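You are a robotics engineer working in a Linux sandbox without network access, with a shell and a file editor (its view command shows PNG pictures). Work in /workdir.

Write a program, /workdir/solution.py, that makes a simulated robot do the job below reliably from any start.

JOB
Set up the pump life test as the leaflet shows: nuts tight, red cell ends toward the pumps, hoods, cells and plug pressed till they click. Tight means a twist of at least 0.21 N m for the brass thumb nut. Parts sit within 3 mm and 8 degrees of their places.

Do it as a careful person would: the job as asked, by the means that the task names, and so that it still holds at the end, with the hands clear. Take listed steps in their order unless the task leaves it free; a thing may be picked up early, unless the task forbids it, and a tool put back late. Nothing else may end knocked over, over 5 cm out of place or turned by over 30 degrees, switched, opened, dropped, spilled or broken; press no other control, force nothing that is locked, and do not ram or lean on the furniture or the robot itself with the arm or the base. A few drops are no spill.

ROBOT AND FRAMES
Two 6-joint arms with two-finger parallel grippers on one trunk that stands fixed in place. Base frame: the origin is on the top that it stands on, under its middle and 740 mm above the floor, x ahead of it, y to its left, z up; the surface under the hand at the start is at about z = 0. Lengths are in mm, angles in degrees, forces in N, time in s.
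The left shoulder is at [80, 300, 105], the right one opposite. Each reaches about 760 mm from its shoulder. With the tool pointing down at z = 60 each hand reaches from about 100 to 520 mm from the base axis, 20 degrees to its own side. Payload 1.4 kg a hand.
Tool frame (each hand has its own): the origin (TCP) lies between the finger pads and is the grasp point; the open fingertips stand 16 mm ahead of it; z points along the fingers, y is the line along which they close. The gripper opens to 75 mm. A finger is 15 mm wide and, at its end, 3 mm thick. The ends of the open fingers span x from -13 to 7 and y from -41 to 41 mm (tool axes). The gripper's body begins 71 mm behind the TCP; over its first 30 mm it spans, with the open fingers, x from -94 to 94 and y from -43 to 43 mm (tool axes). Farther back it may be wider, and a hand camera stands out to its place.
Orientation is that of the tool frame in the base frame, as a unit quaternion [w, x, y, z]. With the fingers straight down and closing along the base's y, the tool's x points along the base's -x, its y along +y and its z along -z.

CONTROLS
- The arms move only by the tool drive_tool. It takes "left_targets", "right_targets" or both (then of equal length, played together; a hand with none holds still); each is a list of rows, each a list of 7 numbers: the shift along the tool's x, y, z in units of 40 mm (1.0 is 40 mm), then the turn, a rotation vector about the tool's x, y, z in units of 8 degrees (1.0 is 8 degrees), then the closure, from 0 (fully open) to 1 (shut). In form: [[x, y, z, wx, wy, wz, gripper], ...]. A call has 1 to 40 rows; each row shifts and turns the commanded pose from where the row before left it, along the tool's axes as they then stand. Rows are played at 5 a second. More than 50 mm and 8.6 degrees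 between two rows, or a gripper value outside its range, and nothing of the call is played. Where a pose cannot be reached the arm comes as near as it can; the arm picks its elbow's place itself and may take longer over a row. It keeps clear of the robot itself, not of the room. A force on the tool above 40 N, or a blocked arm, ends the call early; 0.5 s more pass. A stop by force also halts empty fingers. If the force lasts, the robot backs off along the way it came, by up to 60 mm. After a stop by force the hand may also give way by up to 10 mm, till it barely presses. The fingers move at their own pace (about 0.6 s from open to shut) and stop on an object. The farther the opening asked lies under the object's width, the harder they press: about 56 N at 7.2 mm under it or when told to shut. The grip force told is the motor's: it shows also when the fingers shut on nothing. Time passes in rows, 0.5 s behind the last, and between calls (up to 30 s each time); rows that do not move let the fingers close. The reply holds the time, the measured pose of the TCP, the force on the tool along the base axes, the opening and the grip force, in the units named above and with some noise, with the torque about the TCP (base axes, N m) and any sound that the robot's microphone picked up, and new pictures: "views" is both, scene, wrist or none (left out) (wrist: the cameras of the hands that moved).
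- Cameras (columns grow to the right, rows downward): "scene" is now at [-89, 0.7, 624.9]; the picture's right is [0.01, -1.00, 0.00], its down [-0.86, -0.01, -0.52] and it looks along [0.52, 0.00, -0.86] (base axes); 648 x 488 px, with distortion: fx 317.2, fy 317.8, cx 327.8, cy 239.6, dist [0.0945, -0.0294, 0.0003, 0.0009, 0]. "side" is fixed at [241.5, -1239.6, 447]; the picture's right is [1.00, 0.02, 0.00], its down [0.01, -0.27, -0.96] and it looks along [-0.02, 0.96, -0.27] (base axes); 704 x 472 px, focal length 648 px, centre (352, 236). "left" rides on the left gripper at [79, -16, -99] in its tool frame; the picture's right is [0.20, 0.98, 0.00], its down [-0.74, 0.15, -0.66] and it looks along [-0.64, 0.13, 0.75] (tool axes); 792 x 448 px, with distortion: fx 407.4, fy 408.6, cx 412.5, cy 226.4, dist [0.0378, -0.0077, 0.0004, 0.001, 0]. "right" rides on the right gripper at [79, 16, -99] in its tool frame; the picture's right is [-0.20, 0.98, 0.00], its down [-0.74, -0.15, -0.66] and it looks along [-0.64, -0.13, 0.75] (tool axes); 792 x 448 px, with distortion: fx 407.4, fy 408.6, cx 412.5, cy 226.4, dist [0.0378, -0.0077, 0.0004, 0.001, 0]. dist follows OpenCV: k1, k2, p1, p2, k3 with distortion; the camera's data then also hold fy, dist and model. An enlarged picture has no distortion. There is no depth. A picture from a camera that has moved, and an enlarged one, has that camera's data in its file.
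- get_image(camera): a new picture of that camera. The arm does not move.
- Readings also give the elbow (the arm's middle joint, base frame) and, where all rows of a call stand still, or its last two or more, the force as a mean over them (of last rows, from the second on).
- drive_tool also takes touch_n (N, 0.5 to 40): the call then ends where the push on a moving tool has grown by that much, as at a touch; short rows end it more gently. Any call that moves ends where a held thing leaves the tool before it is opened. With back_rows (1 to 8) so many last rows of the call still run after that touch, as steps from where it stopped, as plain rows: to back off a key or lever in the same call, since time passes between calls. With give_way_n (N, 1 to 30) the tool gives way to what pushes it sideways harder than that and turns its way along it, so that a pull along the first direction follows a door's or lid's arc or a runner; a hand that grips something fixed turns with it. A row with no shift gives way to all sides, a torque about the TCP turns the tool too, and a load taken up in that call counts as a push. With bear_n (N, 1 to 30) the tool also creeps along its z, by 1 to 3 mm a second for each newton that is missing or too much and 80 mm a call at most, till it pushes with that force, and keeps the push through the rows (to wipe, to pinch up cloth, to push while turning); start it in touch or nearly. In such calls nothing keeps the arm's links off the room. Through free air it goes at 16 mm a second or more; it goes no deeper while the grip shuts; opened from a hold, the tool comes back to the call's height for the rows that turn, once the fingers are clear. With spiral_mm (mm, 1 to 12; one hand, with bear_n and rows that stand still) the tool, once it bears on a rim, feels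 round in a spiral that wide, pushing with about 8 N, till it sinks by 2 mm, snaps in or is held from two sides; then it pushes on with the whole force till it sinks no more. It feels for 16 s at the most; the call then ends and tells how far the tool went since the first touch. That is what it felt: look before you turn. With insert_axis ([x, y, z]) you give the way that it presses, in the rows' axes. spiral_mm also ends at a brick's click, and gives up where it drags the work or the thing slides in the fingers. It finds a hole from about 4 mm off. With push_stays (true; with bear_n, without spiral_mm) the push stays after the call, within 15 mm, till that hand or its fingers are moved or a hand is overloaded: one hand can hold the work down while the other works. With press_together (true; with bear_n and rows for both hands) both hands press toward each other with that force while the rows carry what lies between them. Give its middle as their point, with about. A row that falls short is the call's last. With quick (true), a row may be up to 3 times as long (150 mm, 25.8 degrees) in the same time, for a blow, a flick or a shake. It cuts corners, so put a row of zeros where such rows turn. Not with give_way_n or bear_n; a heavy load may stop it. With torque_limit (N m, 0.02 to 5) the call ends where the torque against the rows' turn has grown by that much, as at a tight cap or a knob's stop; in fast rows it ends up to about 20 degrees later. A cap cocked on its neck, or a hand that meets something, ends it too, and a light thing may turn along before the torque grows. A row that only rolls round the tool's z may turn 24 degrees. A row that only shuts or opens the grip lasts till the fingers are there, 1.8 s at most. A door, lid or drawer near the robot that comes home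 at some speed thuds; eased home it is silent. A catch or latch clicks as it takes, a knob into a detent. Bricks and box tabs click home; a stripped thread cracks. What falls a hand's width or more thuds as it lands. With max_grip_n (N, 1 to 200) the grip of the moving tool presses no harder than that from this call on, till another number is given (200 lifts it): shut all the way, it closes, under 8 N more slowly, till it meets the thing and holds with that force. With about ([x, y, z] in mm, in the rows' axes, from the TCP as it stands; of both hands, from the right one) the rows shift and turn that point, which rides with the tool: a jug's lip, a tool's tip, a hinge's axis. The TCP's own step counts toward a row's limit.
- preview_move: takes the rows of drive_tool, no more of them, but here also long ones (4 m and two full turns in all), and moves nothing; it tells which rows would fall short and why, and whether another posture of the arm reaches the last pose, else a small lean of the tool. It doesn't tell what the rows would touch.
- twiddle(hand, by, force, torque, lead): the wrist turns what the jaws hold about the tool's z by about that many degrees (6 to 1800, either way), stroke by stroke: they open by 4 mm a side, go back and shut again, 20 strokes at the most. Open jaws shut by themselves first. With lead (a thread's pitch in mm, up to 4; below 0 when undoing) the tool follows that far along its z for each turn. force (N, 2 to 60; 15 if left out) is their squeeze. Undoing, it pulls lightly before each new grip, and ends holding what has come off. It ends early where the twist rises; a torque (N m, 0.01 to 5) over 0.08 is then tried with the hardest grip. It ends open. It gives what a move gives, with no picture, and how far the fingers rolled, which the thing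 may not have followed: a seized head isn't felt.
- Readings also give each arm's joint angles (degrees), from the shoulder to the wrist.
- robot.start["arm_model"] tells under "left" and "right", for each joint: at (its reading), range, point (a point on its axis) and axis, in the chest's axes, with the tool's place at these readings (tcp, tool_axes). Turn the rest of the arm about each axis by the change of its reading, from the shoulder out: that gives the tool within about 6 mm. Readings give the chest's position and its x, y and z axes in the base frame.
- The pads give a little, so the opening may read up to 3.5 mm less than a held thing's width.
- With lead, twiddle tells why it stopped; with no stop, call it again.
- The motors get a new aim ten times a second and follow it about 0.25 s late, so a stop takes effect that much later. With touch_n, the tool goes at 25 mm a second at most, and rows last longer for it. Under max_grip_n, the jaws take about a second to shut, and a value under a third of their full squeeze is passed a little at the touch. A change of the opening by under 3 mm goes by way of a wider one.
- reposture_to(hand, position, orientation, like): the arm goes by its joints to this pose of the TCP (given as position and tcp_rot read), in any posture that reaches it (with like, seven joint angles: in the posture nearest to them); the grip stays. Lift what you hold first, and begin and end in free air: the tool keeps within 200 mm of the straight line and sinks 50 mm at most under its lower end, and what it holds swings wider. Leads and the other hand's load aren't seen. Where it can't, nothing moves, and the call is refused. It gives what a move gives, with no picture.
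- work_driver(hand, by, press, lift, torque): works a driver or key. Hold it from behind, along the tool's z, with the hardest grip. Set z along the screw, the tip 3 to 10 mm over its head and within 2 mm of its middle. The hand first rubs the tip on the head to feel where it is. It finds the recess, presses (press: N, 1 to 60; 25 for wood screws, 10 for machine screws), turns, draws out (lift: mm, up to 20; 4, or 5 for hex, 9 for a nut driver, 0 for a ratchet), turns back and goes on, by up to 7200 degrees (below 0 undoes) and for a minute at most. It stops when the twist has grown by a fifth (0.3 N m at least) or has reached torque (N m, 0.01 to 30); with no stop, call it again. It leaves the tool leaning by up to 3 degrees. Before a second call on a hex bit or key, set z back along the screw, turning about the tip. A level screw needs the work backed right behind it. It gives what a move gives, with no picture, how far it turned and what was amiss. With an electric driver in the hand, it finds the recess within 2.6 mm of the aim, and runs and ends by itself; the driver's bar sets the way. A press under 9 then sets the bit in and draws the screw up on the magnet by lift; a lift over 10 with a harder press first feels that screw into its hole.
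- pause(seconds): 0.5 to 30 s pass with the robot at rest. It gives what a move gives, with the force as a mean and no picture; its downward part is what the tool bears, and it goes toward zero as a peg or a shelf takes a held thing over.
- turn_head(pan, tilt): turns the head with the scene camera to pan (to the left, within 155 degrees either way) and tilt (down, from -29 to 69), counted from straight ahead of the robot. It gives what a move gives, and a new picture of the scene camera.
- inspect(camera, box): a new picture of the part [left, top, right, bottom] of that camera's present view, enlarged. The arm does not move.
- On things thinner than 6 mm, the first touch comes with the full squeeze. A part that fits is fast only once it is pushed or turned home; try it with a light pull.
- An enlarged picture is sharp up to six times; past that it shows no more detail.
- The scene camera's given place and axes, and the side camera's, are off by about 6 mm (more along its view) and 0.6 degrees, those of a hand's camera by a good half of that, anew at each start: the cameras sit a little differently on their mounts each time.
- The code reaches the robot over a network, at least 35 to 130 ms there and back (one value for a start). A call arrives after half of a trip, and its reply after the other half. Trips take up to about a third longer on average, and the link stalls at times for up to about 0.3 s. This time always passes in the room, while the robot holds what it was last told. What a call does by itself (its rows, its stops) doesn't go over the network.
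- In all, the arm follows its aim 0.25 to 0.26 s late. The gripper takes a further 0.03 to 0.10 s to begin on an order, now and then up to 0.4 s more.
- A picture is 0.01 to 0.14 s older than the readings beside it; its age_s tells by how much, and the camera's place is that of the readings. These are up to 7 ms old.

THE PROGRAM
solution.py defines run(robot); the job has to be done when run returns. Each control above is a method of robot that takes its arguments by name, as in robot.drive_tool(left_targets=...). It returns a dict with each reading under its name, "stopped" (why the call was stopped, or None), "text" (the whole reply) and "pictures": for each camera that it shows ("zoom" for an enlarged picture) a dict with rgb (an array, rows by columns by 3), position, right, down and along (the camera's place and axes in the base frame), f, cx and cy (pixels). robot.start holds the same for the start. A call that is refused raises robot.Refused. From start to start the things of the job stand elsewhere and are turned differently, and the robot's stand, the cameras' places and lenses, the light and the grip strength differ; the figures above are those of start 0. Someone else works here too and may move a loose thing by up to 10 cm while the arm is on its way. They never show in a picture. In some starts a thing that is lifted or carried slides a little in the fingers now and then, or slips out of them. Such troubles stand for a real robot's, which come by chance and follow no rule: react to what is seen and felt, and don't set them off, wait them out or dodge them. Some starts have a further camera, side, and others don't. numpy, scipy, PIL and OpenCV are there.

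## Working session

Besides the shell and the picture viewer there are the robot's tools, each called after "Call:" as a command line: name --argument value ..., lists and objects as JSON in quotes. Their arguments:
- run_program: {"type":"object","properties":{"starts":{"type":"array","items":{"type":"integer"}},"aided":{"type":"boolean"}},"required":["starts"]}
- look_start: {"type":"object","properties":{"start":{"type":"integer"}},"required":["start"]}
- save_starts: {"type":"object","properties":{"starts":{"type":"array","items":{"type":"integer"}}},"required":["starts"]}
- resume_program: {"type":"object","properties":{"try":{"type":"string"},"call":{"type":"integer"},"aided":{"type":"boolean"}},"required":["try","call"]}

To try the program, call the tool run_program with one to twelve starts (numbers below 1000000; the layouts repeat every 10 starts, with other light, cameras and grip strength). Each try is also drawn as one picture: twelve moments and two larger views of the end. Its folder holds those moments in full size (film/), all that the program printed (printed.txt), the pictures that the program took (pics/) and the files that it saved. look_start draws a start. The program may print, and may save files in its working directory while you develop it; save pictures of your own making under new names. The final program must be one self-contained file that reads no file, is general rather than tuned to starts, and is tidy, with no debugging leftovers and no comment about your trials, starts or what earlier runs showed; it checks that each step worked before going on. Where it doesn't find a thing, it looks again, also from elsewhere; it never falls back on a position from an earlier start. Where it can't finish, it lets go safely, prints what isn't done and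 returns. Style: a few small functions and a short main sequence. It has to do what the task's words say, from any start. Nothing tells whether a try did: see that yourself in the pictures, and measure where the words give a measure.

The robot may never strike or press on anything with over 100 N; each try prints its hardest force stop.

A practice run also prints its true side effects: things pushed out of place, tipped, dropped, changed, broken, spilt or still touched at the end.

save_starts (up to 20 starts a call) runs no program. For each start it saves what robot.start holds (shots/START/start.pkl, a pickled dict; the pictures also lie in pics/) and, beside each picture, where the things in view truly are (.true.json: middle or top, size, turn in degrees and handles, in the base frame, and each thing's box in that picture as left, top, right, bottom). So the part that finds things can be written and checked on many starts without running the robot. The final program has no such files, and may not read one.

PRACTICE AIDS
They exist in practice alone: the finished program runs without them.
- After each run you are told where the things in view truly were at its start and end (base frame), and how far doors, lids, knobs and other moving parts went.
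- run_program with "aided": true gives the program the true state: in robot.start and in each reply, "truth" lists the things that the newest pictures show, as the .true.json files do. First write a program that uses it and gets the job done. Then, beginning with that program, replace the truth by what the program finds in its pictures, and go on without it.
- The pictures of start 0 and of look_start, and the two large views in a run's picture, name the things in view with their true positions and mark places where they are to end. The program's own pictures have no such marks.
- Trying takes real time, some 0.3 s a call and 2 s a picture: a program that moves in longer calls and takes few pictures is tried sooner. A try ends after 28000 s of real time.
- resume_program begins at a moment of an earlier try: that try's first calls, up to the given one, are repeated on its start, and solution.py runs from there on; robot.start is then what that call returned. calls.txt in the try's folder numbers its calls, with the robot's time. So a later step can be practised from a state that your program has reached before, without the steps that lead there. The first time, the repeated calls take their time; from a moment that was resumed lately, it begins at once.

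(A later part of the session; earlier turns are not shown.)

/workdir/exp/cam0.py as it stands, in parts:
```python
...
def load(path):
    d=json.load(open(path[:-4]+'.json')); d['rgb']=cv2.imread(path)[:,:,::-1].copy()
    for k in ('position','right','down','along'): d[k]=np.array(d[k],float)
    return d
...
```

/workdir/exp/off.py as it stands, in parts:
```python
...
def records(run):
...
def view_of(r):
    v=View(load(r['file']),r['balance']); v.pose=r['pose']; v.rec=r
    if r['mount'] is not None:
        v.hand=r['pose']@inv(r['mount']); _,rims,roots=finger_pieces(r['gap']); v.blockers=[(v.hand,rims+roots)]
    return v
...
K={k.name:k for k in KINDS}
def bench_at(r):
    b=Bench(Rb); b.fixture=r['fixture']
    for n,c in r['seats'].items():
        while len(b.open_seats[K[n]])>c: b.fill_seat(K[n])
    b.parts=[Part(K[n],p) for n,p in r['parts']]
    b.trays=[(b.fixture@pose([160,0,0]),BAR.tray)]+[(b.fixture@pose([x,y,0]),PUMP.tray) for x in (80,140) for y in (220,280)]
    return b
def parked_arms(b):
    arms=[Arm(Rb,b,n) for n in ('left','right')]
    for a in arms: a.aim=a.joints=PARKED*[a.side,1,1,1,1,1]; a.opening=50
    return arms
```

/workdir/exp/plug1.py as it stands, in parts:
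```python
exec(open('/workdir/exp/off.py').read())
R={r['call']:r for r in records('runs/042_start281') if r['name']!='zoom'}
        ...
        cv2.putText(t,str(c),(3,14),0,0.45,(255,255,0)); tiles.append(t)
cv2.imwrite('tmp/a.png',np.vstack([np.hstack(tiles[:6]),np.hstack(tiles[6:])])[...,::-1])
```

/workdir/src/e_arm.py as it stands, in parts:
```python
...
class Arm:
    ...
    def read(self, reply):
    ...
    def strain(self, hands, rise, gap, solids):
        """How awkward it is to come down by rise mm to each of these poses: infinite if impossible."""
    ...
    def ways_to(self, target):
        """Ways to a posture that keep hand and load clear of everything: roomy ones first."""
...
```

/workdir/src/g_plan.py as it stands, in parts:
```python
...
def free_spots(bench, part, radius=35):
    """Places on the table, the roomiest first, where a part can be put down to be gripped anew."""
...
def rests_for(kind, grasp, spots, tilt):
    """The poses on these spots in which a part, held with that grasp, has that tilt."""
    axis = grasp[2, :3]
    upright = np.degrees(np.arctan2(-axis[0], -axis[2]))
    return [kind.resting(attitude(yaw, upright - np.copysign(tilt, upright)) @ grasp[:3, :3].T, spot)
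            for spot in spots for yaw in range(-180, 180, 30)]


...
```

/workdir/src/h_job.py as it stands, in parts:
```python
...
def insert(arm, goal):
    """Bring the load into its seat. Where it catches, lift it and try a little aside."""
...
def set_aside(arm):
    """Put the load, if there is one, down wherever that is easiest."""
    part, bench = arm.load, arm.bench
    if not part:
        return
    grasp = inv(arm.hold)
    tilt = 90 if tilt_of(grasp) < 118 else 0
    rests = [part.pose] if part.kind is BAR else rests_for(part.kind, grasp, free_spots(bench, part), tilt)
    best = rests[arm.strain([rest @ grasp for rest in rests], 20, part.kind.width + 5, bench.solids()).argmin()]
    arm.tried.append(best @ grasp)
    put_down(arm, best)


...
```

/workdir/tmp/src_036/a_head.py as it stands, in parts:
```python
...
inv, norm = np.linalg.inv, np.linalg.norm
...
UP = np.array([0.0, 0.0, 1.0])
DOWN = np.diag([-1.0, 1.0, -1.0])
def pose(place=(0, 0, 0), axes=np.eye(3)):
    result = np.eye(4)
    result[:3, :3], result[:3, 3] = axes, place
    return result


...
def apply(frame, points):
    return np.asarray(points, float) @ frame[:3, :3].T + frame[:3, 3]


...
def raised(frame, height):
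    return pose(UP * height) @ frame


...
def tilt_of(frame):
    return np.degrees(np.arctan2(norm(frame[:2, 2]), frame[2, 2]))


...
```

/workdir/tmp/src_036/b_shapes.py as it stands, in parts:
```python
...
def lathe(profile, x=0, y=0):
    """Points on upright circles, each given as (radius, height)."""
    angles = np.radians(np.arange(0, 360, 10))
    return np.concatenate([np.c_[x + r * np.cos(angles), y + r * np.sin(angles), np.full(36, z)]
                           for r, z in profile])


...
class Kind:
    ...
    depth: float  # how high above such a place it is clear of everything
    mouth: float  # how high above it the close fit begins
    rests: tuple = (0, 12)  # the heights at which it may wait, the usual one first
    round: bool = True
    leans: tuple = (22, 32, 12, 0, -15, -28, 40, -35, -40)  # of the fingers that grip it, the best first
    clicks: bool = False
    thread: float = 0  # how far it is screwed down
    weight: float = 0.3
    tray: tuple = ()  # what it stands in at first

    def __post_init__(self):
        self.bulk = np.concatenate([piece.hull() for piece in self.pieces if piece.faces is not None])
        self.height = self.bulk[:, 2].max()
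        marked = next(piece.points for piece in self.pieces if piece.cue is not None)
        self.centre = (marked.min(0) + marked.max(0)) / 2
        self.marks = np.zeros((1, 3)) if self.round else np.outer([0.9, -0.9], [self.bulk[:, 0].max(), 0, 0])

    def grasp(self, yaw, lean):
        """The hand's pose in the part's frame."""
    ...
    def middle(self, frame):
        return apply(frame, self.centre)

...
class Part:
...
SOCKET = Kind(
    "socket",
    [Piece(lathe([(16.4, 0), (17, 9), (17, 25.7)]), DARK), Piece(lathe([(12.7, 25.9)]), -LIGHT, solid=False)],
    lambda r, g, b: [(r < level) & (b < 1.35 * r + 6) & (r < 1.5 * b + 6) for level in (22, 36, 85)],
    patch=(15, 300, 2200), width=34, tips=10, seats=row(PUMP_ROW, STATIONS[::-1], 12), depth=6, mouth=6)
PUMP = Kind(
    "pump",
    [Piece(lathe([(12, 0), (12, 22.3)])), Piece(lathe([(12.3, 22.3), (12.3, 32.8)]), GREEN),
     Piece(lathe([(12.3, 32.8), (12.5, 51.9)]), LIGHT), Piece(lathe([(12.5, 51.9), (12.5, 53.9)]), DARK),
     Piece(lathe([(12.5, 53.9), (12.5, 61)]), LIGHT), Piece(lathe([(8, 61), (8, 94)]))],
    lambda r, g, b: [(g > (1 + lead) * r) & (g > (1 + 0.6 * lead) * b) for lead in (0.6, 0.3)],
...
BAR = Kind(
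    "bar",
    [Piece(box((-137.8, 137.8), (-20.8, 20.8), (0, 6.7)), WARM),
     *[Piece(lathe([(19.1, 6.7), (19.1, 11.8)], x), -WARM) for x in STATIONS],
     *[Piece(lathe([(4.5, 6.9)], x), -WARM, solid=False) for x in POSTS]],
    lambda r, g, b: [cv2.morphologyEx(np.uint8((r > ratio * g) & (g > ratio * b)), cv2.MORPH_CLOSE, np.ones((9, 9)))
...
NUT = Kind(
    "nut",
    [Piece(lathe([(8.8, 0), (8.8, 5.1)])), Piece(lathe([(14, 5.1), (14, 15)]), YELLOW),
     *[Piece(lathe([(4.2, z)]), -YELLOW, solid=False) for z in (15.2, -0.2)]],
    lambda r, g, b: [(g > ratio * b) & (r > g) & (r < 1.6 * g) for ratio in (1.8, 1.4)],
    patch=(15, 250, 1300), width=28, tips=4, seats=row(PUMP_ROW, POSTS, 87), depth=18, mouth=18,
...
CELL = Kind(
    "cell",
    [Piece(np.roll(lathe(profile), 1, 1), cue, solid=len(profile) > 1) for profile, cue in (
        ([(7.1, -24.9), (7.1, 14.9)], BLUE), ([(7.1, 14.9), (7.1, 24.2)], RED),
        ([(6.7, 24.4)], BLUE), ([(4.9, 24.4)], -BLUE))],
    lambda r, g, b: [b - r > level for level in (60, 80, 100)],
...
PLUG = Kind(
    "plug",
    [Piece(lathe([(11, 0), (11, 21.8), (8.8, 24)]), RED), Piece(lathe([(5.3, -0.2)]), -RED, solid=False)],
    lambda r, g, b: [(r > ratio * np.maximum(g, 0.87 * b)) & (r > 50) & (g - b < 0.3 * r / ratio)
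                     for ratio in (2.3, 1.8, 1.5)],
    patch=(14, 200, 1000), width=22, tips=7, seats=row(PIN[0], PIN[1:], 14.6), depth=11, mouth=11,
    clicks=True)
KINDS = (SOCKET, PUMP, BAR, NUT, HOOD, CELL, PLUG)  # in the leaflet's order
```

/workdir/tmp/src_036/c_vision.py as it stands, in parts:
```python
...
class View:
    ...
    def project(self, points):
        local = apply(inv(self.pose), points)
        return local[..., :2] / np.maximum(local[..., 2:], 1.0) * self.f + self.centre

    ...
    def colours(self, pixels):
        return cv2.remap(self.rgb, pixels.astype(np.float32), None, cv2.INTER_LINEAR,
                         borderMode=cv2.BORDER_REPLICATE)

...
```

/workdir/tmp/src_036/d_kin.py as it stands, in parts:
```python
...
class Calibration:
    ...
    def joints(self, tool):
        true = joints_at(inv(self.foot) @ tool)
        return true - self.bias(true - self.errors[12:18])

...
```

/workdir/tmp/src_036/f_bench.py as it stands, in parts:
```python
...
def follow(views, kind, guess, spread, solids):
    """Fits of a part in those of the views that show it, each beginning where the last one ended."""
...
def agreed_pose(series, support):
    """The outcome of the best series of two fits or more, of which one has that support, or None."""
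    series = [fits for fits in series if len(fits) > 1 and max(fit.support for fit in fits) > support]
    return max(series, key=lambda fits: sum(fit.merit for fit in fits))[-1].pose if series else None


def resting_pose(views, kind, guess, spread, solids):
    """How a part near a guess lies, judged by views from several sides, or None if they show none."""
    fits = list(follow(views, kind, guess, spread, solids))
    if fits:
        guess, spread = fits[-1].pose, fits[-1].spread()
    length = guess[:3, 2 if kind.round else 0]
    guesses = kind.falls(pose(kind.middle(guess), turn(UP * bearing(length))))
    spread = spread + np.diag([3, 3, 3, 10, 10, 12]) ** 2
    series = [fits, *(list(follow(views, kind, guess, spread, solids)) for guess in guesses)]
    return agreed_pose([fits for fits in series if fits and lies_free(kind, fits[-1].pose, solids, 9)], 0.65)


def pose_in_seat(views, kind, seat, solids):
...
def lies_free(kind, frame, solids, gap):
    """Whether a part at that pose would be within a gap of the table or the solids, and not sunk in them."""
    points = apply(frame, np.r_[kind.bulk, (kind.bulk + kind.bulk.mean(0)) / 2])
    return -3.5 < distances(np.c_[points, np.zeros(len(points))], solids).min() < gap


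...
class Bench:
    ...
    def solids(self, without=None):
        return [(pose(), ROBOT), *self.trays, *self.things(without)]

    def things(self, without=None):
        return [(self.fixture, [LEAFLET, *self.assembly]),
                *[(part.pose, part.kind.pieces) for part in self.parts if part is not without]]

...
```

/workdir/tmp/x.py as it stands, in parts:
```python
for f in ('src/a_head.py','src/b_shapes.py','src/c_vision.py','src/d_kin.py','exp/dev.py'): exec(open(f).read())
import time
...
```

```bash
cd /workdir && cat > exp/cases.py <<'EOF'
exec(open('/workdir/exp/off.py').read())
import re,os
def lying(kind,mid,axis):
    z=np.array(axis,float); z/=norm(z); x=np.cross([0.01,0,1],z); x/=norm(x); A=np.c_[x,np.cross(z,x),z]
    return pose(np.array(mid)-A@kind.centre,A)
out=[]
for run in sorted(glob.glob('runs/0[2-4]*')):
    if not os.path.exists(run+'/log.txt'): continue
    L=open(run+'/log.txt').read().splitlines()
    if not any(' stray ' in l for l in L): continue
    try: R=records(run)
    except Exception as e: print(run,e); continue
    done=[]
    for i,l in enumerate(L):
        m=re.match(r'\[(\d+) .*?\] stray \S+ \S+ \[(.*?)\] \[(.*?)\]',l)
        if not m: continue
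        c=int(m[1]); mid,ax=np.array(m[2].split(),float),np.array(m[3].split(),float)
        e=next((x for x in L[i+1:] if ' examine ' in x or ' stray ' in x),'')
        if ' examine ' not in e: continue
        rs=[r for r in R if c<r['call']<=int(e[1:].split()[0]) and 'file' in r]
        if len(rs)<2: continue
        d=[x.split()[4] for x in L[:i] if ' DROP ' in x or ' MOVE ' in x]
        k=K[d[-1]] if d else next(k for k in KINDS if rs[0]['seats'][k.name])
        if k in (CELL,BAR,PUMP) or sum(n==k.name and norm(mid-p)<25 for n,p in done)>(1 if k is PLUG else 0): continue
        done.append((k.name,mid))
        b=bench_at(rs[0]); vs=[view_of(r) for r in rs]
        ray=np.r_[mid-[-89,0,625],0,0,0]; S=np.diag([3,3,3,6,6,6])**2+np.outer(ray,ray)*(norm(ray)/4e4)**2
        P=resting_pose(vs,k,lying(k,mid,ax),S,b.trays+b.things())
        if P is not None: out.append(dict(run=run,kind=k.name,rs=rs,guess=lying(k,mid,ax),S=S,P=P))
pickle.dump(out,open('tmp/cases.pkl','wb'))
import collections; print(collections.Counter((c['kind'],int(round(tilt_of(c['P'])/45))) for c in out))
EOF
time python3 exp/cases.py
cat > exp/cases2.py <<'EOF'
exec(open('/workdir/exp/off.py').read())
C=pickle.load(open('tmp/cases.pkl','rb')); tiles=[]
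for i,c in enumerate(C):
    if c['kind'] not in sys.argv[1]: continue
    k=K[c['kind']]
    for r in (c['rs']*2)[:3]:
        v=view_of(r); mid=k.middle(c['P']); p=v.project(mid); s=int(max(k.height,k.width)*1.7*v.f/norm(mid-v.pose[:3,3]))
        t=cv2.resize(cv2.getRectSubPix((255*np.clip(v.rgb/255,0,1)**(0.55 if k is SOCKET else 0.9)).astype(np.uint8),(s,s),tuple(map(float,p))),(130,130),interpolation=cv2.INTER_CUBIC)
        q=(v.project(apply(c['P'],UP*k.height))-p)*130/s+65
        cv2.circle(t,tuple(q.astype(int).tolist()),2,(0,255,0),-1)
        cv2.putText(t,'%d %d'%(i,tilt_of(c['P'])),(2,11),0,0.4,(255,255,0)); tiles.append(t)
while len(tiles)%9: tiles.append(tiles[0]*0)
cv2.imwrite('tmp/a.png',np.vstack([np.hstack(tiles[i:i+9]) for i in range(0,len(tiles),9)])[...,::-1])
EOF
python3 exp/cases2.py plug,socket
```

```text
Counter({('socket', 2): 4, ('nut', 4): 3, ('hood', 2): 3, ('plug', 2): 2, ('nut', 1): 2, ('socket', 4): 1, ('nut', 0): 1, ('socket', 3): 1, ('hood', 4): 1})
real	4m21.800s
user	4m14.217s
sys	0m3.767s
```

View /workdir/tmp/a.png

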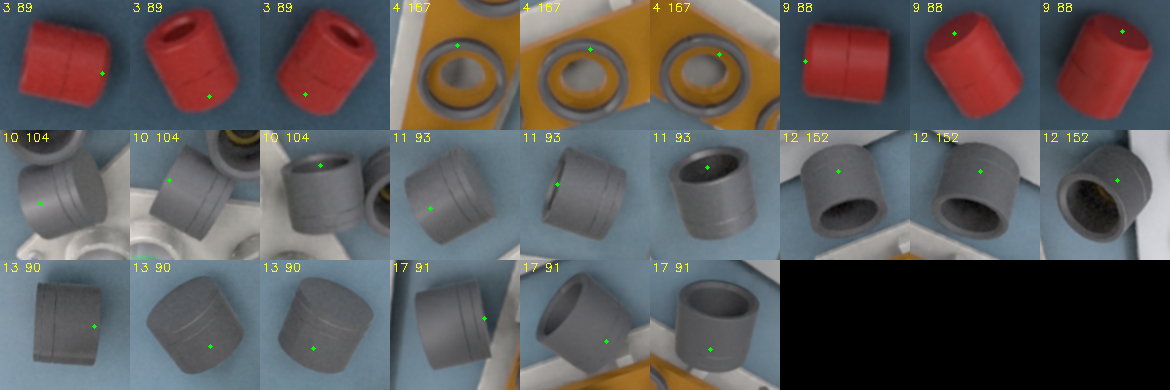

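```bash
cd /workdir && python3 - <<'EOF'
s=open('exp/cases.py').read()
s=s.replace("b=bench_at(rs[0]); vs","b=bench_at(rs[0]); b.parts=[p for p in b.parts if norm(p.kind.middle(p.pose)-mid)>25]; vs")
s=s.replace("sorted(glob.glob('runs/0[2-4]*'))","sorted(glob.glob('runs/0[2-4]*'))[int(sys.argv[1])::2]").replace("'tmp/cases.pkl'","'tmp/cases%s.pkl'%sys.argv[1]")
s=s.replace("        if not m: continue\n","        if not m or float(l.split()[4])<0.72: continue\n")
open('exp/cases.py','w').write(s)
EOF
export OMP_NUM_THREADS=1 OPENBLAS_NUM_THREADS=1; python3 exp/cases.py 0 & python3 exp/cases.py 1; wait
cat > exp/cases3.py <<'EOF'
exec(open('/workdir/exp/off.py').read())
C=sorted(pickle.load(open('tmp/cases0.pkl','rb'))+pickle.load(open('tmp/cases1.pkl','rb')),key=lambda c:c['kind']); pickle.dump(C,open('tmp/cases.pkl','wb'))
for i,c in enumerate(C):
    k=K[c['kind']]
    if k is NUT: continue
    line=[]
    for r in c['rs']:
        v=view_of(r)
        for name,end in (('foot',c['P']),('top',c['P']@pose(UP*k.height,DOWN))):
            eye=apply(inv(end),v.pose[:3,3]); sq=-eye[2]/norm(eye)
            if sq<0.1: continue
            sh=v.colours(v.project(apply(end,lathe([(k.width*s,0) for s in (0.1,0.2,0.3)])))[None])[0,:,0]
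            line.append('%s sq %.2f cv %.2f'%(name,sq,sh.std()/sh.mean()))
    print(i,c['run'][5:],k.name,int(tilt_of(c['P'])),' | '.join(line))
EOF
python3 exp/cases3.py; python3 exp/cases2.py plug,socket,nut
```

```text
Counter({('nut', 4): 2, ('hood', 2): 2, ('plug', 2): 2, ('socket', 2): 1, ('hood', 4): 1, ('socket', 4): 1})
Counter({('plug', 2): 3, ('nut', 1): 2, ('socket', 2): 2, ('socket', 4): 1, ('nut', 0): 1, ('socket', 3): 1, ('nut', 4): 1, ('hood', 2): 1})
0 021_start240 hood 90 foot sq 0.21 cv 0.06 | top sq 0.33 cv 0.08
1 021_start246 hood 166 foot sq 0.66 cv 0.06 | foot sq 0.51 cv 0.09 | foot sq 0.59 cv 0.05
2 021_start246 hood 90 top sq 0.41 cv 0.05 | top sq 0.51 cv 0.04
3 022_start253 hood 91 top sq 0.40 cv 0.10 | foot sq 0.16 cv 0.17
10 021_start240 plug 89 foot sq 0.39 cv 0.23 | foot sq 0.36 cv 0.22
11 021_start242 plug 88 top sq 0.39 cv 0.09 | top sq 0.39 cv 0.06
12 042_start281 plug 94 top sq 0.26 cv 0.12 | top sq 0.35 cv 0.18
13 042_start281 plug 90 top sq 0.38 cv 0.17 | top sq 0.32 cv 0.21
14 042_start281 plug 91 top sq 0.27 cv 0.10 | top sq 0.42 cv 0.20 | top sq 0.14 cv 0.14
15 021_start244 socket 93 foot sq 0.24 cv 0.10 | top sq 0.36 cv 0.31
16 028_start261 socket 177 foot sq 0.53 cv 0.64 | foot sq 0.55 cv 1.20 | foot sq 0.53 cv 0.79
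17 021_start241 socket 167 foot sq 0.71 cv 0.33 | foot sq 0.80 cv 0.22 | foot sq 0.91 cv 0.23
18 021_start245 socket 152 foot sq 0.52 cv 0.52 | foot sq 0.54 cv 0.65 | foot sq 0.71 cv 0.54
19 021_start245 socket 90 foot sq 0.38 cv 0.05 | foot sq 0.39 cv 0.04
20 021_start247 socket 91 foot sq 0.32 cv 0.23 | foot sq 0.48 cv 0.31
```

View /workdir/tmp/a.png

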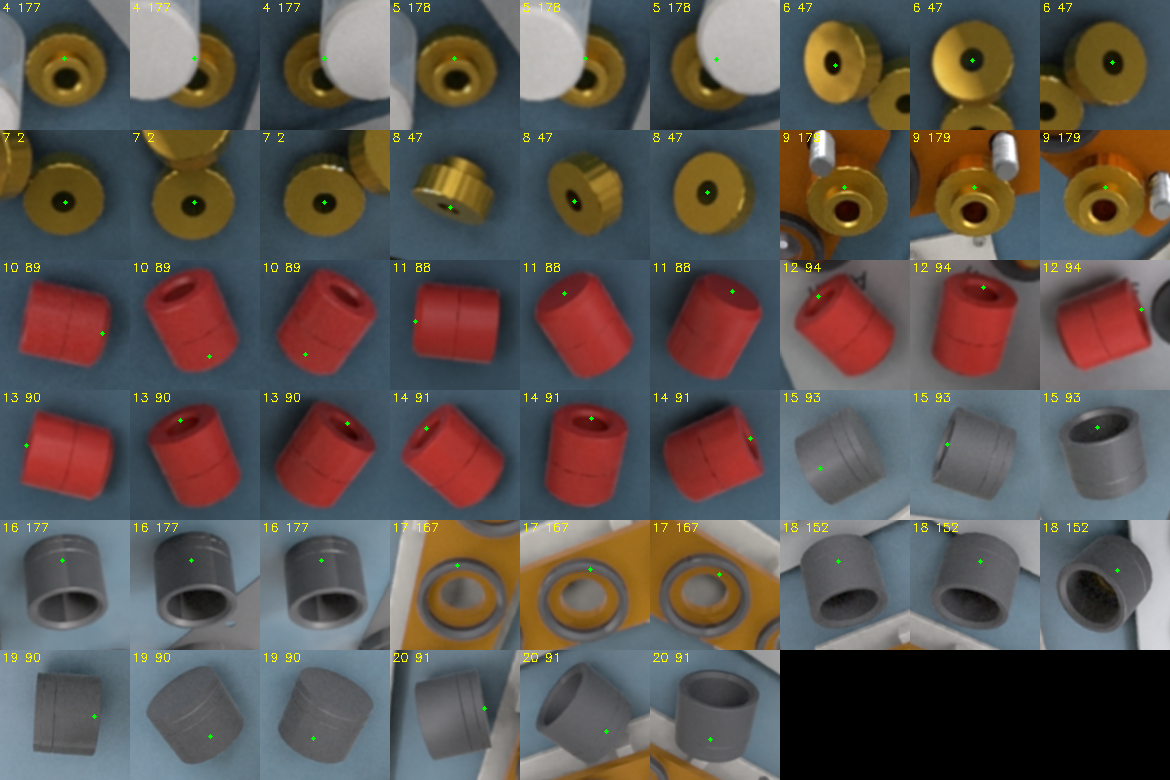

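```bash
cd /workdir && python3 - <<'EOF'
import sys; sys.path.insert(0,'tools'); from ed import sub
sub('b_shapes.py',
'''    tray: tuple = ()  # what it stands in at first
''','''    tray: tuple = ()  # what it stands in at first
    hollow: int = 0  # where little else tells its ends apart: 1 if it is open at the top, -1 if at the foot
''',
'''depth=6, mouth=6)
''','''depth=6, mouth=6, hollow=1)
''',
'''depth=11, mouth=11,
    clicks=True)''','''depth=11, mouth=11,
    clicks=True, hollow=-1)''')
sub('f_bench.py',
'''def resting_pose(views, kind, guess, spread, solids):
''','''def right_way_round(kind, fits):
    """Whether the end of a hollow part that these fits show best looks open, or plain, as it should."""
    def facing(fit):
        eye = fit.view.pose[:3, 3] - kind.middle(fit.pose)
        return eye @ fit.pose[:3, 2] / norm(eye)

    fit = max(fits, key=lambda fit: abs(facing(fit)))
    face = lathe([(kind.width * share, kind.height * (facing(fit) > 0)) for share in (0.09, 0.18, 0.27)])
    shades = fit.view.colours(fit.view.project(apply(fit.pose, face))[None])[..., 0]
    return not kind.hollow or (shades.std() > 0.13 * shades.mean()) == (facing(fit) * kind.hollow > 0)


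def resting_pose(views, kind, guess, spread, solids):
''',
'''    return agreed_pose([fits for fits in series if fits and lies_free(kind, fits[-1].pose, solids, 9)], 0.65)
''','''    return agreed_pose([fits for fits in series
                        if fits and lies_free(kind, fits[-1].pose, solids, 9) and right_way_round(kind, fits)], 0.65)
''')
EOF
cat > exp/cases4.py <<'EOF'
exec(open('/workdir/exp/off.py').read())
C=pickle.load(open('tmp/cases.pkl','rb'))
for i,c in enumerate(C):
    k=K[c['kind']]
    if not k.hollow: continue
    b=bench_at(c['rs'][0]); b.parts=[p for p in b.parts if norm(p.kind.middle(p.pose)-k.middle(c['guess']))>25]; vs=[view_of(r) for r in c['rs']]
    P=resting_pose(vs,k,c['guess'],c['S'],b.trays+b.things())
    if P is None: print(i,'none'); continue
    line=[]
    for f in follow(vs,k,P,[2]*6,b.trays+b.things()):
        eye=f.view.pose[:3,3]-k.middle(f.pose); s=eye@f.pose[:3,2]/norm(eye)
        sh=f.view.colours(f.view.project(apply(f.pose,lathe([(k.width*x,k.height*(s>0)) for x in (0.09,0.18,0.27)])))[None])[...,0]
        line.append('%.2f cv %.2f sup %.2f'%(s,sh.std()/sh.mean(),f.support))
    print(i,k.name,int(tilt_of(P)),'same' if P[:3,2]@c['P'][:3,2]>0 else 'FLIP',k.middle(P).round(),' | '.join(line))
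EOF
python3 exp/cases4.py
```

```text
10 plug 89 same [ 355. -307.   12.] -0.11 cv 0.08 sup 0.84 | -0.45 cv 0.22 sup 0.78 | -0.42 cv 0.23 sup 0.81
11 plug 88 same [ 295. -217.   11.] 0.07 cv 0.06 sup 1.00 | 0.44 cv 0.05 sup 1.00 | 0.44 cv 0.05 sup 1.00
12 plug 92 FLIP [246. -80.  23.] -0.40 cv 0.10 sup 0.77 | -0.50 cv 0.19 sup 0.84 | -0.21 cv 0.10 sup 0.67
13 plug 89 FLIP [ 313. -196.   11.] -0.12 cv 0.07 sup 0.83 | -0.44 cv 0.16 sup 0.79 | -0.39 cv 0.24 sup 0.79
14 plug 93 FLIP [ 313. -196.   10.] -0.39 cv 0.12 sup 0.79 | -0.53 cv 0.20 sup 0.86 | -0.24 cv 0.12 sup 0.80
15 socket 93 same [254. 289.  17.] -0.30 cv 0.05 sup 0.72 | 0.13 cv 0.18 sup 0.66 | 0.41 cv 0.28 sup 0.59
16 socket 3 FLIP [127. 218.  12.] 0.59 cv 0.46 sup 0.86 | 0.60 cv 0.77 sup 0.73 | 0.59 cv 0.64 sup 0.85
17 none
18 none
19 socket 90 same [117. 103.  17.] -0.05 cv 0.09 sup 0.75 | -0.43 cv 0.05 sup 0.89 | -0.45 cv 0.04 sup 1.00
20 socket 88 FLIP [414.  49.  18.] -0.09 cv 0.06 sup 0.67 | 0.40 cv 0.20 sup 0.58 | 0.54 cv 0.23 sup 0.57
```

```bash
cd /workdir && python3 - <<'EOF'
import sys; sys.path.insert(0,'tools'); from ed import sub
sub('f_bench.py','''(shades.std() > 0.13 * shades.mean())''','''(shades.std() > 1 + 0.085 * shades.mean())''')
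sub('h_job.py',
'''    """Put the load, if there is one, down wherever that is easiest."""
''','''    """Put the load, if there is one, down wherever that is easiest, and upright if it can be."""
''',
'''    tilt = 90 if tilt_of(grasp) < 118 else 0
    rests = [part.pose] if part.kind is BAR else rests_for(part.kind, grasp, free_spots(bench, part), tilt)
    best = rests[arm.strain([rest @ grasp for rest in rests], 20, part.kind.width + 5, bench.solids()).argmin()]
''','''    for tilt in (0, 12, 90, 102, 180):
        rests = [part.pose] if part.kind is BAR else rests_for(part.kind, grasp, free_spots(bench, part), tilt)
        costs = arm.strain([rest @ grasp for rest in rests], 20, part.kind.width + 5, bench.solids())
        if costs.min() < np.inf:
            break
    best = rests[costs.argmin()]
''')
EOF
cat > exp/aside1.py <<'EOF'
exec(open('/workdir/exp/off.py').read())
r=[r for r in records('runs/042_start281') if r['call']<=1565 and r['load']][-1]; b=bench_at(r); arm=parked_arms(b)[0]
part=Part(PLUG,np.eye(4)); arm.load=part; arm.hold=r['hold']; grasp=inv(arm.hold); arm.gap=21
for tilt in (0,12,90,102,180):
    rests=rests_for(PLUG,grasp,free_spots(b,part),tilt); c=arm.strain([x@grasp for x in rests],20,27,b.solids())
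    best=rests[c.argmin()]; print(tilt,c.min(),best[:3,3].round(),next(arm.ways_to(arm.model.joints(raised(best,18)@grasp)),None) is not None)
EOF
python3 exp/aside1.py; for s in 281 287 291; do echo == $s; grep -E "MOVE|FAILED|EXAMINED|IN SEAT|SEATED" runs/042_start$s/log.txt | grep -B1 -A7 -m1 slipped | cut -c1-150; done; python3 tools/stats.py 042 | cut -c1-200 | tail -30
```

```text
0 inf [ 225. -180.    0.] False
12 0.5106762826867326 [120.   2.   2.] True
90 1.087049418925817 [225. 258.  11.] True
102 inf [ 237. -180.   14.] True
180 inf [ 225. -180.   24.] False
== 281
[376 510s 774r] MOVE nut right False 4.44 [ 316.42 -300.81    0.  ] [120.   0.   0.] lean -0.0
[386 533s 792r] FAILED a part slipped out of the fingers ['fit_all', 'carry_out', 'put_down', 'line_up', 'reach', 'travel', 'move']
[408 565s 832r] EXAMINED nut 3 True [124.05   1.4   10.05] [0. 0. 1.] False
[411 578s 845r] MOVE nut left True 2.42 [124.05   1.4    0.  ] [297.23 168.23  87.  ] lean -0.0
[531 809s 1220r] SEATED nut 0.6 [ 1.12 -0.33 -0.28 -0.    0.    0.  ] 42.67
[537 815s 1230r] MOVE nut right True 3.14 [ 307.47 -160.01    0.  ] [297.48 -79.77  87.  ] lean -0.0
[614 976s 1447r] SEATED nut 0.69 [ 1.03  0.13 -0.93 -0.    0.    0.  ] 48.31
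[627 984s 1467r] MOVE hood left True 1.33 [ 146.   -124.66    0.  ] [297.28 119.23  87.  ] lean 22.0
[650 1026s 1515r] SEATED hood 0.56 [ 0.04  0.02  0.95 -0.    0.   -0.  ] 55.0
== 287
[389 523s 861r] MOVE nut right False 6.35 [ 309.43 -330.35    0.  ] [180.   0.   0.] lean -0.0
[400 556s 883r] FAILED a part slipped out of the fingers ['fit_all', 'carry_out', 'put_down', 'line_up', 'reach', 'travel', 'move']
[422 585s 923r] EXAMINED nut 3 True [179.37  -1.61  10.05] [0. 0. 1.] False
[425 598s 936r] MOVE nut left True 4.3 [179.37  -1.61   0.  ] [363.57 119.17  87.  ] lean -0.0
[524 802s 1290r] SEATED nut 0.69 [ 0.52 -0.69 -0.64  0.    0.    0.  ] 46.75
[531 809s 1303r] MOVE nut right True 3.68 [ 187.98 -287.79    0.  ] [ 366.51 -128.82   87.  ] lean -0.0
[626 1000s 1575r] SEATED nut 0.75 [ 0.58 -0.22 -1.64  0.    0.    0.  ] 49.73
[641 1007s 1594r] MOVE hood left True 1.98 [ 154.61 -162.56    0.  ] [364.15  70.17  87.  ] lean 22.0
[663 1051s 1648r] SEATED hood 0.69 [-0.84  0.44  1.47  0.01 -0.   -0.  ] 68.08
== 291
[390 608s 983r] MOVE bar left True 2.74 [418.2   41.22  14.  ] [298.28  41.29  80.  ] lean 22.0
[402 634s 1006r] FAILED a part slipped out of the fingers ['fit_all', 'carry_out', 'seat', 'lift', 'glide', 'move']
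[412 648s 1022r] MOVE bar right True 3.64 [418.47  41.59  14.  ] [298.28  41.29  80.  ] lean 22.0
[441 699s 1082r] SEATED bar 0.91 [ 0.   -0.45  1.45 -0.06 -0.01  0.03] 608.83
[456 708s 1110r] MOVE nut right False 4.44 [ 317.29 -303.92    0.  ] [120.   0.   0.] lean -0.0
[479 748s 1222r] MOVE nut left True 2.42 [120.04  -0.32   0.  ] [298.25 165.29  87.  ] lean -0.0
[568 940s 1482r] SEATED nut 0.59 [ 0.59 -0.18 -0.77 -0.    0.    0.  ] 40.0
[574 946s 1492r] MOVE nut right True 3.11 [ 308.16 -162.95    0.  ] [298.31 -82.71  87.  ] lean -0.0
[664 1135s 1762r] SEATED nut 0.7 [ 0.93  0.1  -0.97  0.    0.    0.  ] 45.88
socket n 48 dips by attempt [48  1] press fails 0 force {5: 48} gap [32.2 32.8 33. ] refind [0.   0.06 0.1  0.57 0.59 0.59]
    seated support [0.38 0.46 0.57] xy max [1.67 2.17] z [-1.49 -0.06  2.19] pressed z [-1.97 -0.11  1.02]
pump n 48 dips by attempt [48] press fails 0 force {13: 2, 5: 46} gap [23.1 23.5 23.9] refind [0.79 0.79 0.8  0.8  0.81 0.82]
    seated support [0.77 0.79 0.83] xy max [1.95 1.9 ] z [-1.42  0.38  2.47] pressed z [-2.44 -0.41  0.51]
bar n 12 dips by attempt [12  3  2] press fails 2 force {5: 12, 13: 2} gap [41.3 41.6 41.7] refind [0.91 0.92 0.92 0.93 0.93 0.93]
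    seated support [0.88 0.91 0.94] xy max [0.59 2.19] z [1.34 1.48 2.17] pressed z [-0.24  0.16  1.47]
nut n 24 dips by attempt [24] press fails 0 force {5: 35} gap [26.2 26.8 27. ] refind [0.   0.66 0.69 0.7  0.72 0.72]
    seated support [0.57 0.58 0.67] xy max [1.3  0.88] z [-1.81 -0.71  0.25] pressed z [-2.32 -1.01  0.86]
hood n 48 dips by attempt [48] press fails 0 force {5: 49} gap [27.6 28.  28.2] refind [0.58 0.61 0.63 0.63 0.63 0.65]
    seated support [0.48 0.62 0.71] xy max [1.01 0.86] z [-0.89 -0.14  1.47] pressed z [-2.83 -1.36 -0.14]
cell n 48 dips by attempt [48] press fails 0 force {13: 41, 5: 24, 9: 7} gap [12.8 13.3 18.2] refind [0.63 0.64 0.65 0.65 0.66 0.67]
    seated support [0.72 0.74 0.77] xy max [0.75 0.16] z [0.13 0.63 1.91] pressed z [-1.49 -0.45  0.96]
plug n 11 dips by attempt [13  2  2  2  2  2  2  2  2  2  2  2  2  2] press fails 0 force {13: 10, 5: 3, 9: 2} gap [20.7 20.9 21.1] refind [0.78 0.81 0.82 0.84 0.87 0.88]
    seated support [0.87 0.95 1.  ] xy max [0.31 0.46] z [0.18 0.63 1.27] pressed z [-0.83 -0.16  3.1 ]
```

```bash
cd /workdir && cat exp/h_drop.py; grep -H -E "DIP bar|PRESSED bar" runs/042*/log.txt | grep -v -E "DIP bar 0 [3-9]|bar True" | cut -c6-150; grep -H -A3 "gripped cell 18" runs/042*/log.txt | cut -c6-150; grep -H -B4 "slipped" runs/0{35,42}*/log.txt | grep -E "travel|glide|slipped" | cut -c6-130
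```

```text
# test harness: lets go of parts in mid-carry.  DROPS = {kind: count}; LAST = the last kind to fit
_travel = Arm.travel; _dropped = set()
def travel(self, target):
    k = self.load and self.load.kind
    key = k and (k.name, len(self.bench.open_seats[k]))
    if k and key not in _dropped and sum(n == k.name for n, _ in _dropped) < DROPS.get(k.name, 0) and effort(self.aim, target) > 2:
        rng = np.random.default_rng(int(abs(self.joints.sum()) * 1e4))
        _dropped.add(key); way = next(filter(self.allows, self.ways_to(target))); n = rng.integers(1, len(way))
        rows = self.rows(way[:n + 2]); R = rows[self.name + '_targets']
        for r in R[n:]: r[6] = 1 - (k.width + 3) / 75
        self.drift = np.eye(4); self.read(self.robot.drive_tool(**rows)); self.aim = self.joints
        note('DROP', k.name, n, len(way), (self.hand @ self.hold)[:3, 3])
        self.load = None; self.gap = k.width
        raise Failed('TEST ' + k.name)
    _travel(self, target)
Arm.travel = travel
_fit_all = fit_all
_nm = next_move; _stuck = {}
class Stuck(Exception): pass
def next_move(arms, bench, kind):
    try: return _nm(arms, bench, kind)
    except Failed as e:
        _stuck[kind.name] = _stuck.get(kind.name, 0) + 1
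        if _stuck[kind.name] > 1: raise Stuck(str(e))
        raise
def fit_all(kind, arms, bench):
    i = KINDS.index(kind)
    if i > [k.name for k in KINDS].index(LAST) or (i < 5 and any(bench.open_seats[k] for k in KINDS[:min(i, 3)])): return
    try: _fit_all(kind, arms, bench)
    except (Failed, Stuck) as e:
        note('GIVEUP', kind.name, e); print('GIVEUP', kind.name, e)
        for a in arms: withdraw(a)
042_start285/log.txt:[373 521s 778r] PRESSED bar False 13 [ 0.63  0.81  4.6   0.06 -0.41  0.07]
042_start285/log.txt:[379 532s 793r] DIP bar 1 4.37 [ 0.24  0.13 20.63  0.61  0.58  0.01]
042_start285/log.txt:[384 539s 804r] PRESSED bar False 13 [ 0.54  0.69  4.54  0.04 -0.44  0.02]
042_start285/log.txt:[396 559s 834r] DIP bar 2 6.82 [ 0.87  0.26 18.18  0.89  0.68 -0.09]
042_start289/log.txt:[357 518s 773r] DIP bar 0 -7.15 [ 1.94  1.3  32.15  1.04 -1.07 -0.03]
042_start289/log.txt:[364 531s 791r] DIP bar 1 1.34 [ 0.81 -1.09 23.66  0.06 -0.36 -0.19]
042_start289/log.txt:[374 545s 811r] DIP bar 2 4.58 [ 0.16 -0.55 20.42 -0.12  0.32 -0.03]
042_start290/log.txt:[355 503s 740r] DIP bar 0 -4.7 [ 2.28 -3.62 29.7  -1.14 -0.38 -0.11]
042_start290/log.txt:[362 516s 758r] DIP bar 1 7.22 [-0.29  0.5  17.78  0.99  0.52 -0.04]
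042_start281/log.txt:[761 1189s 1738r] gripped cell 18.2 33.8 [-0.21  0.39  0.3  -0.1   0.09  0.24]
042_start281/log.txt-[762 1190s 1739r]   settle 1.28 [ 0.2  -0.39  1.5   0.1  -0.09 -0.24] [-0.07 -0.2  -0.14  0.24  0.04 -0.18]
042_start281/log.txt-[763 1192s 1741r]   settle 1.73 [ 1.17 -0.06  1.92  0.18 -0.23 -0.09] [ 0.02 -0.11 -0.3   0.18  0.16 -0.06]
042_start281/log.txt-[764 1194s 1743r]   settle 0.48 [-0.41 -0.06  0.53  0.18  0.21 -0.05] [-0.02  0.02 -0.19  0.41  0.19 -0.03]

042_start281/log.txt:[797 1248s 1803r] gripped cell 18.2 33.6 [-0.53 -0.06 -0.27 -0.06  0.01 -0.09]
042_start281/log.txt-[798 1249s 1804r]   settle 1.76 [ 0.57  0.08  2.08  0.06 -0.02  0.09] [-0.17 -0.11 -0.36  0.41  0.06  0.14]
042_start281/log.txt-[799 1251s 1806r]   settle 1.74 [0.12 0.15 2.09 0.1  0.09 0.13] [-0.07 -0.13 -0.38  0.51  0.2   0.13]
042_start281/log.txt-[800 1253s 1808r]   settle 1.23 [ 0.41 -0.04  1.46  0.02  0.07 -0.01] [-0.07 -0.01 -0.36  0.43  0.07  0.03]

042_start282/log.txt:[738 1128s 1664r] gripped cell 18.1 36.8 [-0.72  0.52 -0.81  0.14  0.34  0.21]
042_start282/log.txt-[739 1129s 1665r]   settle 2.25 [ 0.72 -0.52  2.61 -0.14 -0.34 -0.21] [ 0.05 -0.35 -0.14  0.1  -0.24 -0.11]
042_start282/log.txt-[740 1131s 1667r]   settle 1.74 [ 1.99 -0.85  1.58 -0.24 -0.35 -0.02] [-0.03  0.01 -0.31 -0.08 -0.19  0.07]
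042_start282/log.txt-[741 1133s 1669r]   settle 0.99 [ 0.67 -0.23  1.13 -0.04  0.11  0.06] [ 0.06  0.12 -0.48  0.46 -0.02  0.08]

042_start287/log.txt:[1076 1453s 2244r] gripped cell 18.2 36.3 [-1.56  0.64 -0.24 -0.21  0.11 -0.01]
042_start287/log.txt-[1077 1454s 2245r]   settle 1.94 [ 1.65 -0.62  2.06  0.22 -0.14  0.02] [-0.13 -0.01 -0.47  0.29  0.24  0.17]
042_start287/log.txt-[1078 1456s 2246r]   settle 1.65 [ 0.52 -0.16  1.96  0.42  0.05 -0.07] [-0.08 -0.08 -0.37  0.45  0.45 -0.05]
042_start287/log.txt-[1079 1458s 2248r]   settle 1.56 [ 0.82  0.24  1.79  0.54 -0.06 -0.06] [-0.06 -0.08 -0.28  0.25  0.54 -0.08]

042_start288/log.txt:[1056 1440s 2210r] gripped cell 18.2 32.4 [-0.47 -0.27 -0.81 -0.2   0.1   0.06]
042_start288/log.txt-[1057 1441s 2211r]   settle 2.22 [ 0.49  0.26  2.63  0.19 -0.1  -0.07] [-0.03 -0.22 -0.36  0.43  0.09 -0.08]
042_start288/log.txt-[1058 1443s 2212r]   settle 1.34 [ 0.97 -0.09  1.5   0.02  0.02 -0.03] [-0.11  0.07 -0.48  0.41  0.03  0.01]
042_start288/log.txt-[1059 1445s 2214r]   settle 0.69 [-0.09 -0.15  0.84 -0.    0.21  0.13] [-0.16  0.05 -0.32  0.48  0.11  0.15]

042_start289/log.txt:[1137 1552s 2243r] gripped cell 18.0 36.7 [-0.78 -0.26 -1.    0.29  0.34  0.02]
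042_start289/log.txt-[1138 1553s 2243r]   settle 2.35 [ 0.63  0.26  2.76 -0.29 -0.3   0.02] [ 0.1  -0.3  -0.26  0.29 -0.32  0.02]
042_start289/log.txt-[1139 1555s 2245r]   settle 1.62 [-0.04  0.02  1.93 -0.36 -0.11 -0.03] [ 0.18 -0.21 -0.18  0.36 -0.43 -0.04]
042_start289/log.txt-[1140 1557s 2246r]   settle 0.75 [ 0.2   0.09  0.89 -0.39  0.03  0.06] [ 0.19  0.03 -0.3   0.34 -0.39  0.05]
035_start1075/log.txt-[463 698s 1072r] glide [ 0.  0. 18.] miss [ 1.55 -0.22  3.59 -0.06 -0.59  0.  ]
035_start1075/log.txt-[464 698s 1073r] travel [ 32.91  23.14 -15.64 -10.54  -0.33 -58.03] rows 12 spare [ 1.    8.5  10.07]
035_start1075/log.txt:[465 700s 1075r] FAILED a part slipped out of the fingers ['fit_all', 'carry_out', 'seat', 'insert', 'l
035_start1114/log.txt-[548 804s 1140r] glide [ 0.  0. 18.] miss [ 1.46  0.25  1.12  0.01 -0.08 -0.2 ]
035_start1114/log.txt-[549 804s 1141r] travel [ 38.56  19.44 -10.31  -9.5   -0.32 -34.44] rows 12 spare [ 1.    8.26 10.1 ]
035_start1114/log.txt:[550 807s 1143r] FAILED a part slipped out of the fingers ['fit_all', 'carry_out', 'seat', 'insert', 'l
042_start281/log.txt-[384 528s 785r] glide [ 0.  0. 18.] miss [-0.03 -0.03  0.87  0.   -0.3   0.  ]
042_start281/log.txt-[385 528s 786r] travel [ 76.24  19.12  11.73 -29.87   2.02  -1.97] rows 18 spare [1.   8.42 8.  ]
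042_start281/log.txt:[386 533s 792r] FAILED a part slipped out of the fingers ['fit_all', 'carry_out', 'put_down', 'line_up',
042_start281/log.txt-[1056 1526s 2156r] glide [ 0.  0. 18.] miss [-0.1  -0.16  0.02  0.02 -0.05  0.  ]
042_start281/log.txt-[1057 1526s 2156r] travel [ 51.58  -8.56  38.48 -50.37   4.69   6.89] rows 12 spare [ 0.55  8.49 10.31]
042_start281/log.txt:[1058 1530s 2159r] FAILED a part slipped out of the fingers ['fit_all', 'carry_out', 'seat', 'insert', '
042_start287/log.txt-[398 550s 875r] glide [ 0.  0. 18.] miss [-0.32  0.05  1.13 -0.01 -0.15 -0.  ]
042_start287/log.txt-[399 550s 876r] travel [ 69.52  23.21   6.1  -26.82   0.51   5.84] rows 18 spare [1.   8.37 8.  ]
042_start287/log.txt:[400 556s 883r] FAILED a part slipped out of the fingers ['fit_all', 'carry_out', 'put_down', 'line_up',
042_start291/log.txt:[402 634s 1006r] FAILED a part slipped out of the fingers ['fit_all', 'carry_out', 'seat', 'lift', 'glid
```

```bash
cd /workdir && ls src tools exp | head -100 && wc -l src/*.py solution.py && ls runs | tail -5
```

```text
exp:
age.py
arm0.py
aside1.py
askew.py
askew2.py
brk.py
cam0.py
cases.py
cases2.py
cases3.py
cases4.py
det.py
dev.py
ends.py
ends2.py
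exam1.py
extreme.py
foot1.py
foot2.py
foot3.py
fric.py
fric2.py
fx1.py
fx2.py
geo.py
geo2.py
geo3.py
geo4.py
h_drop.py
h_lash.py
h_only.py
h_prev.py
h_probe.py
h_step.py
hold1.py
kin0.py
light.py
light2.py
look1.py
moved.py
nutrange.py
off.py
ov1.py
path1.py
path2.py
plan0.py
plan1.py
plan2.py
plug1.py
ref1.py
right1.py
right2.py
right3.py
see.py
seen.py
self0.py
self1.py
self2.py
self3.py
self4.py
shapes0.py
sock1.py
stray1.py
stray2.py
stray3.py
survey.py
survey2.py
tune1.py
tune2.py

src:
a_head.py
b_shapes.py
c_vision.py
d_kin.py
dev_log.py
e_arm.py
f_bench.py
g_plan.py
h_job.py

tools:
bias.py
build.py
ed.py
fails.sh
holds.py
mont.py
seg.sh
stats.py
    84 src/a_head.py
   206 src/b_shapes.py
   173 src/c_vision.py
   105 src/d_kin.py
    55 src/dev_log.py
   442 src/e_arm.py
   237 src/f_bench.py
   168 src/g_plan.py
   398 src/h_job.py
  1851 solution.py
  3719 total
042_start287
042_start288
042_start289
042_start290
042_start291
```

```bash
cd /workdir && cat tools/build.py && cat exp/h_drop.py && cat exp/h_only.py
```

```text
#!/usr/bin/env python3
import sys, glob, pickle, base64
# build.py [final] [extra.py ...] [code=...] [runs/NNN_startS:call]
args=sys.argv[1:]; final='final' in args
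s=''.join(open(f).read() for f in sorted(glob.glob('/workdir/src/[a-z]_*.py')))
def extra(a):
    if a.endswith('.py'): return open(a).read()
    if a.startswith('runs/'):
        run,call=a.split(':'); S=pickle.load(open(run+'/states.pkl','rb'))
        return 'STATE = %r\n'%base64.b64encode(pickle.dumps((int(call),S[int(call)])))
    return a+'\n'
if final: s=''.join(l for l in s.splitlines(True) if '#DEV' not in l).rstrip()+'\n'
else: s+=''.join(map(extra,args))+open('/workdir/src/dev_log.py').read()
compile(s,'solution.py','exec'); open('/workdir/solution.py','w').write(s); print(len(s.splitlines()),'lines')
# test harness: lets go of parts in mid-carry.  DROPS = {kind: count}; LAST = the last kind to fit
_travel = Arm.travel; _dropped = set()
def travel(self, target):
    k = self.load and self.load.kind
    key = k and (k.name, len(self.bench.open_seats[k]))
    if k and key not in _dropped and sum(n == k.name for n, _ in _dropped) < DROPS.get(k.name, 0) and effort(self.aim, target) > 2:
        rng = np.random.default_rng(int(abs(self.joints.sum()) * 1e4))
        _dropped.add(key); way = next(filter(self.allows, self.ways_to(target))); n = rng.integers(1, len(way))
        rows = self.rows(way[:n + 2]); R = rows[self.name + '_targets']
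        for r in R[n:]: r[6] = 1 - (k.width + 3) / 75
        self.drift = np.eye(4); self.read(self.robot.drive_tool(**rows)); self.aim = self.joints
        note('DROP', k.name, n, len(way), (self.hand @ self.hold)[:3, 3])
        self.load = None; self.gap = k.width
        raise Failed('TEST ' + k.name)
    _travel(self, target)
Arm.travel = travel
_fit_all = fit_all
_nm = next_move; _stuck = {}
class Stuck(Exception): pass
def next_move(arms, bench, kind):
    try: return _nm(arms, bench, kind)
    except Failed as e:
        _stuck[kind.name] = _stuck.get(kind.name, 0) + 1
        if _stuck[kind.name] > 1: raise Stuck(str(e))
        raise
def fit_all(kind, arms, bench):
    i = KINDS.index(kind)
    if i > [k.name for k in KINDS].index(LAST) or (i < 5 and any(bench.open_seats[k] for k in KINDS[:min(i, 3)])): return
    try: _fit_all(kind, arms, bench)
    except (Failed, Stuck) as e:
        note('GIVEUP', kind.name, e); print('GIVEUP', kind.name, e)
        for a in arms: withdraw(a)
_fit_all = fit_all
def fit_all(kind, arms, bench):
    if kind.name in ONLY and bench.open_seats[kind]: _fit_all(kind, arms, bench)
```

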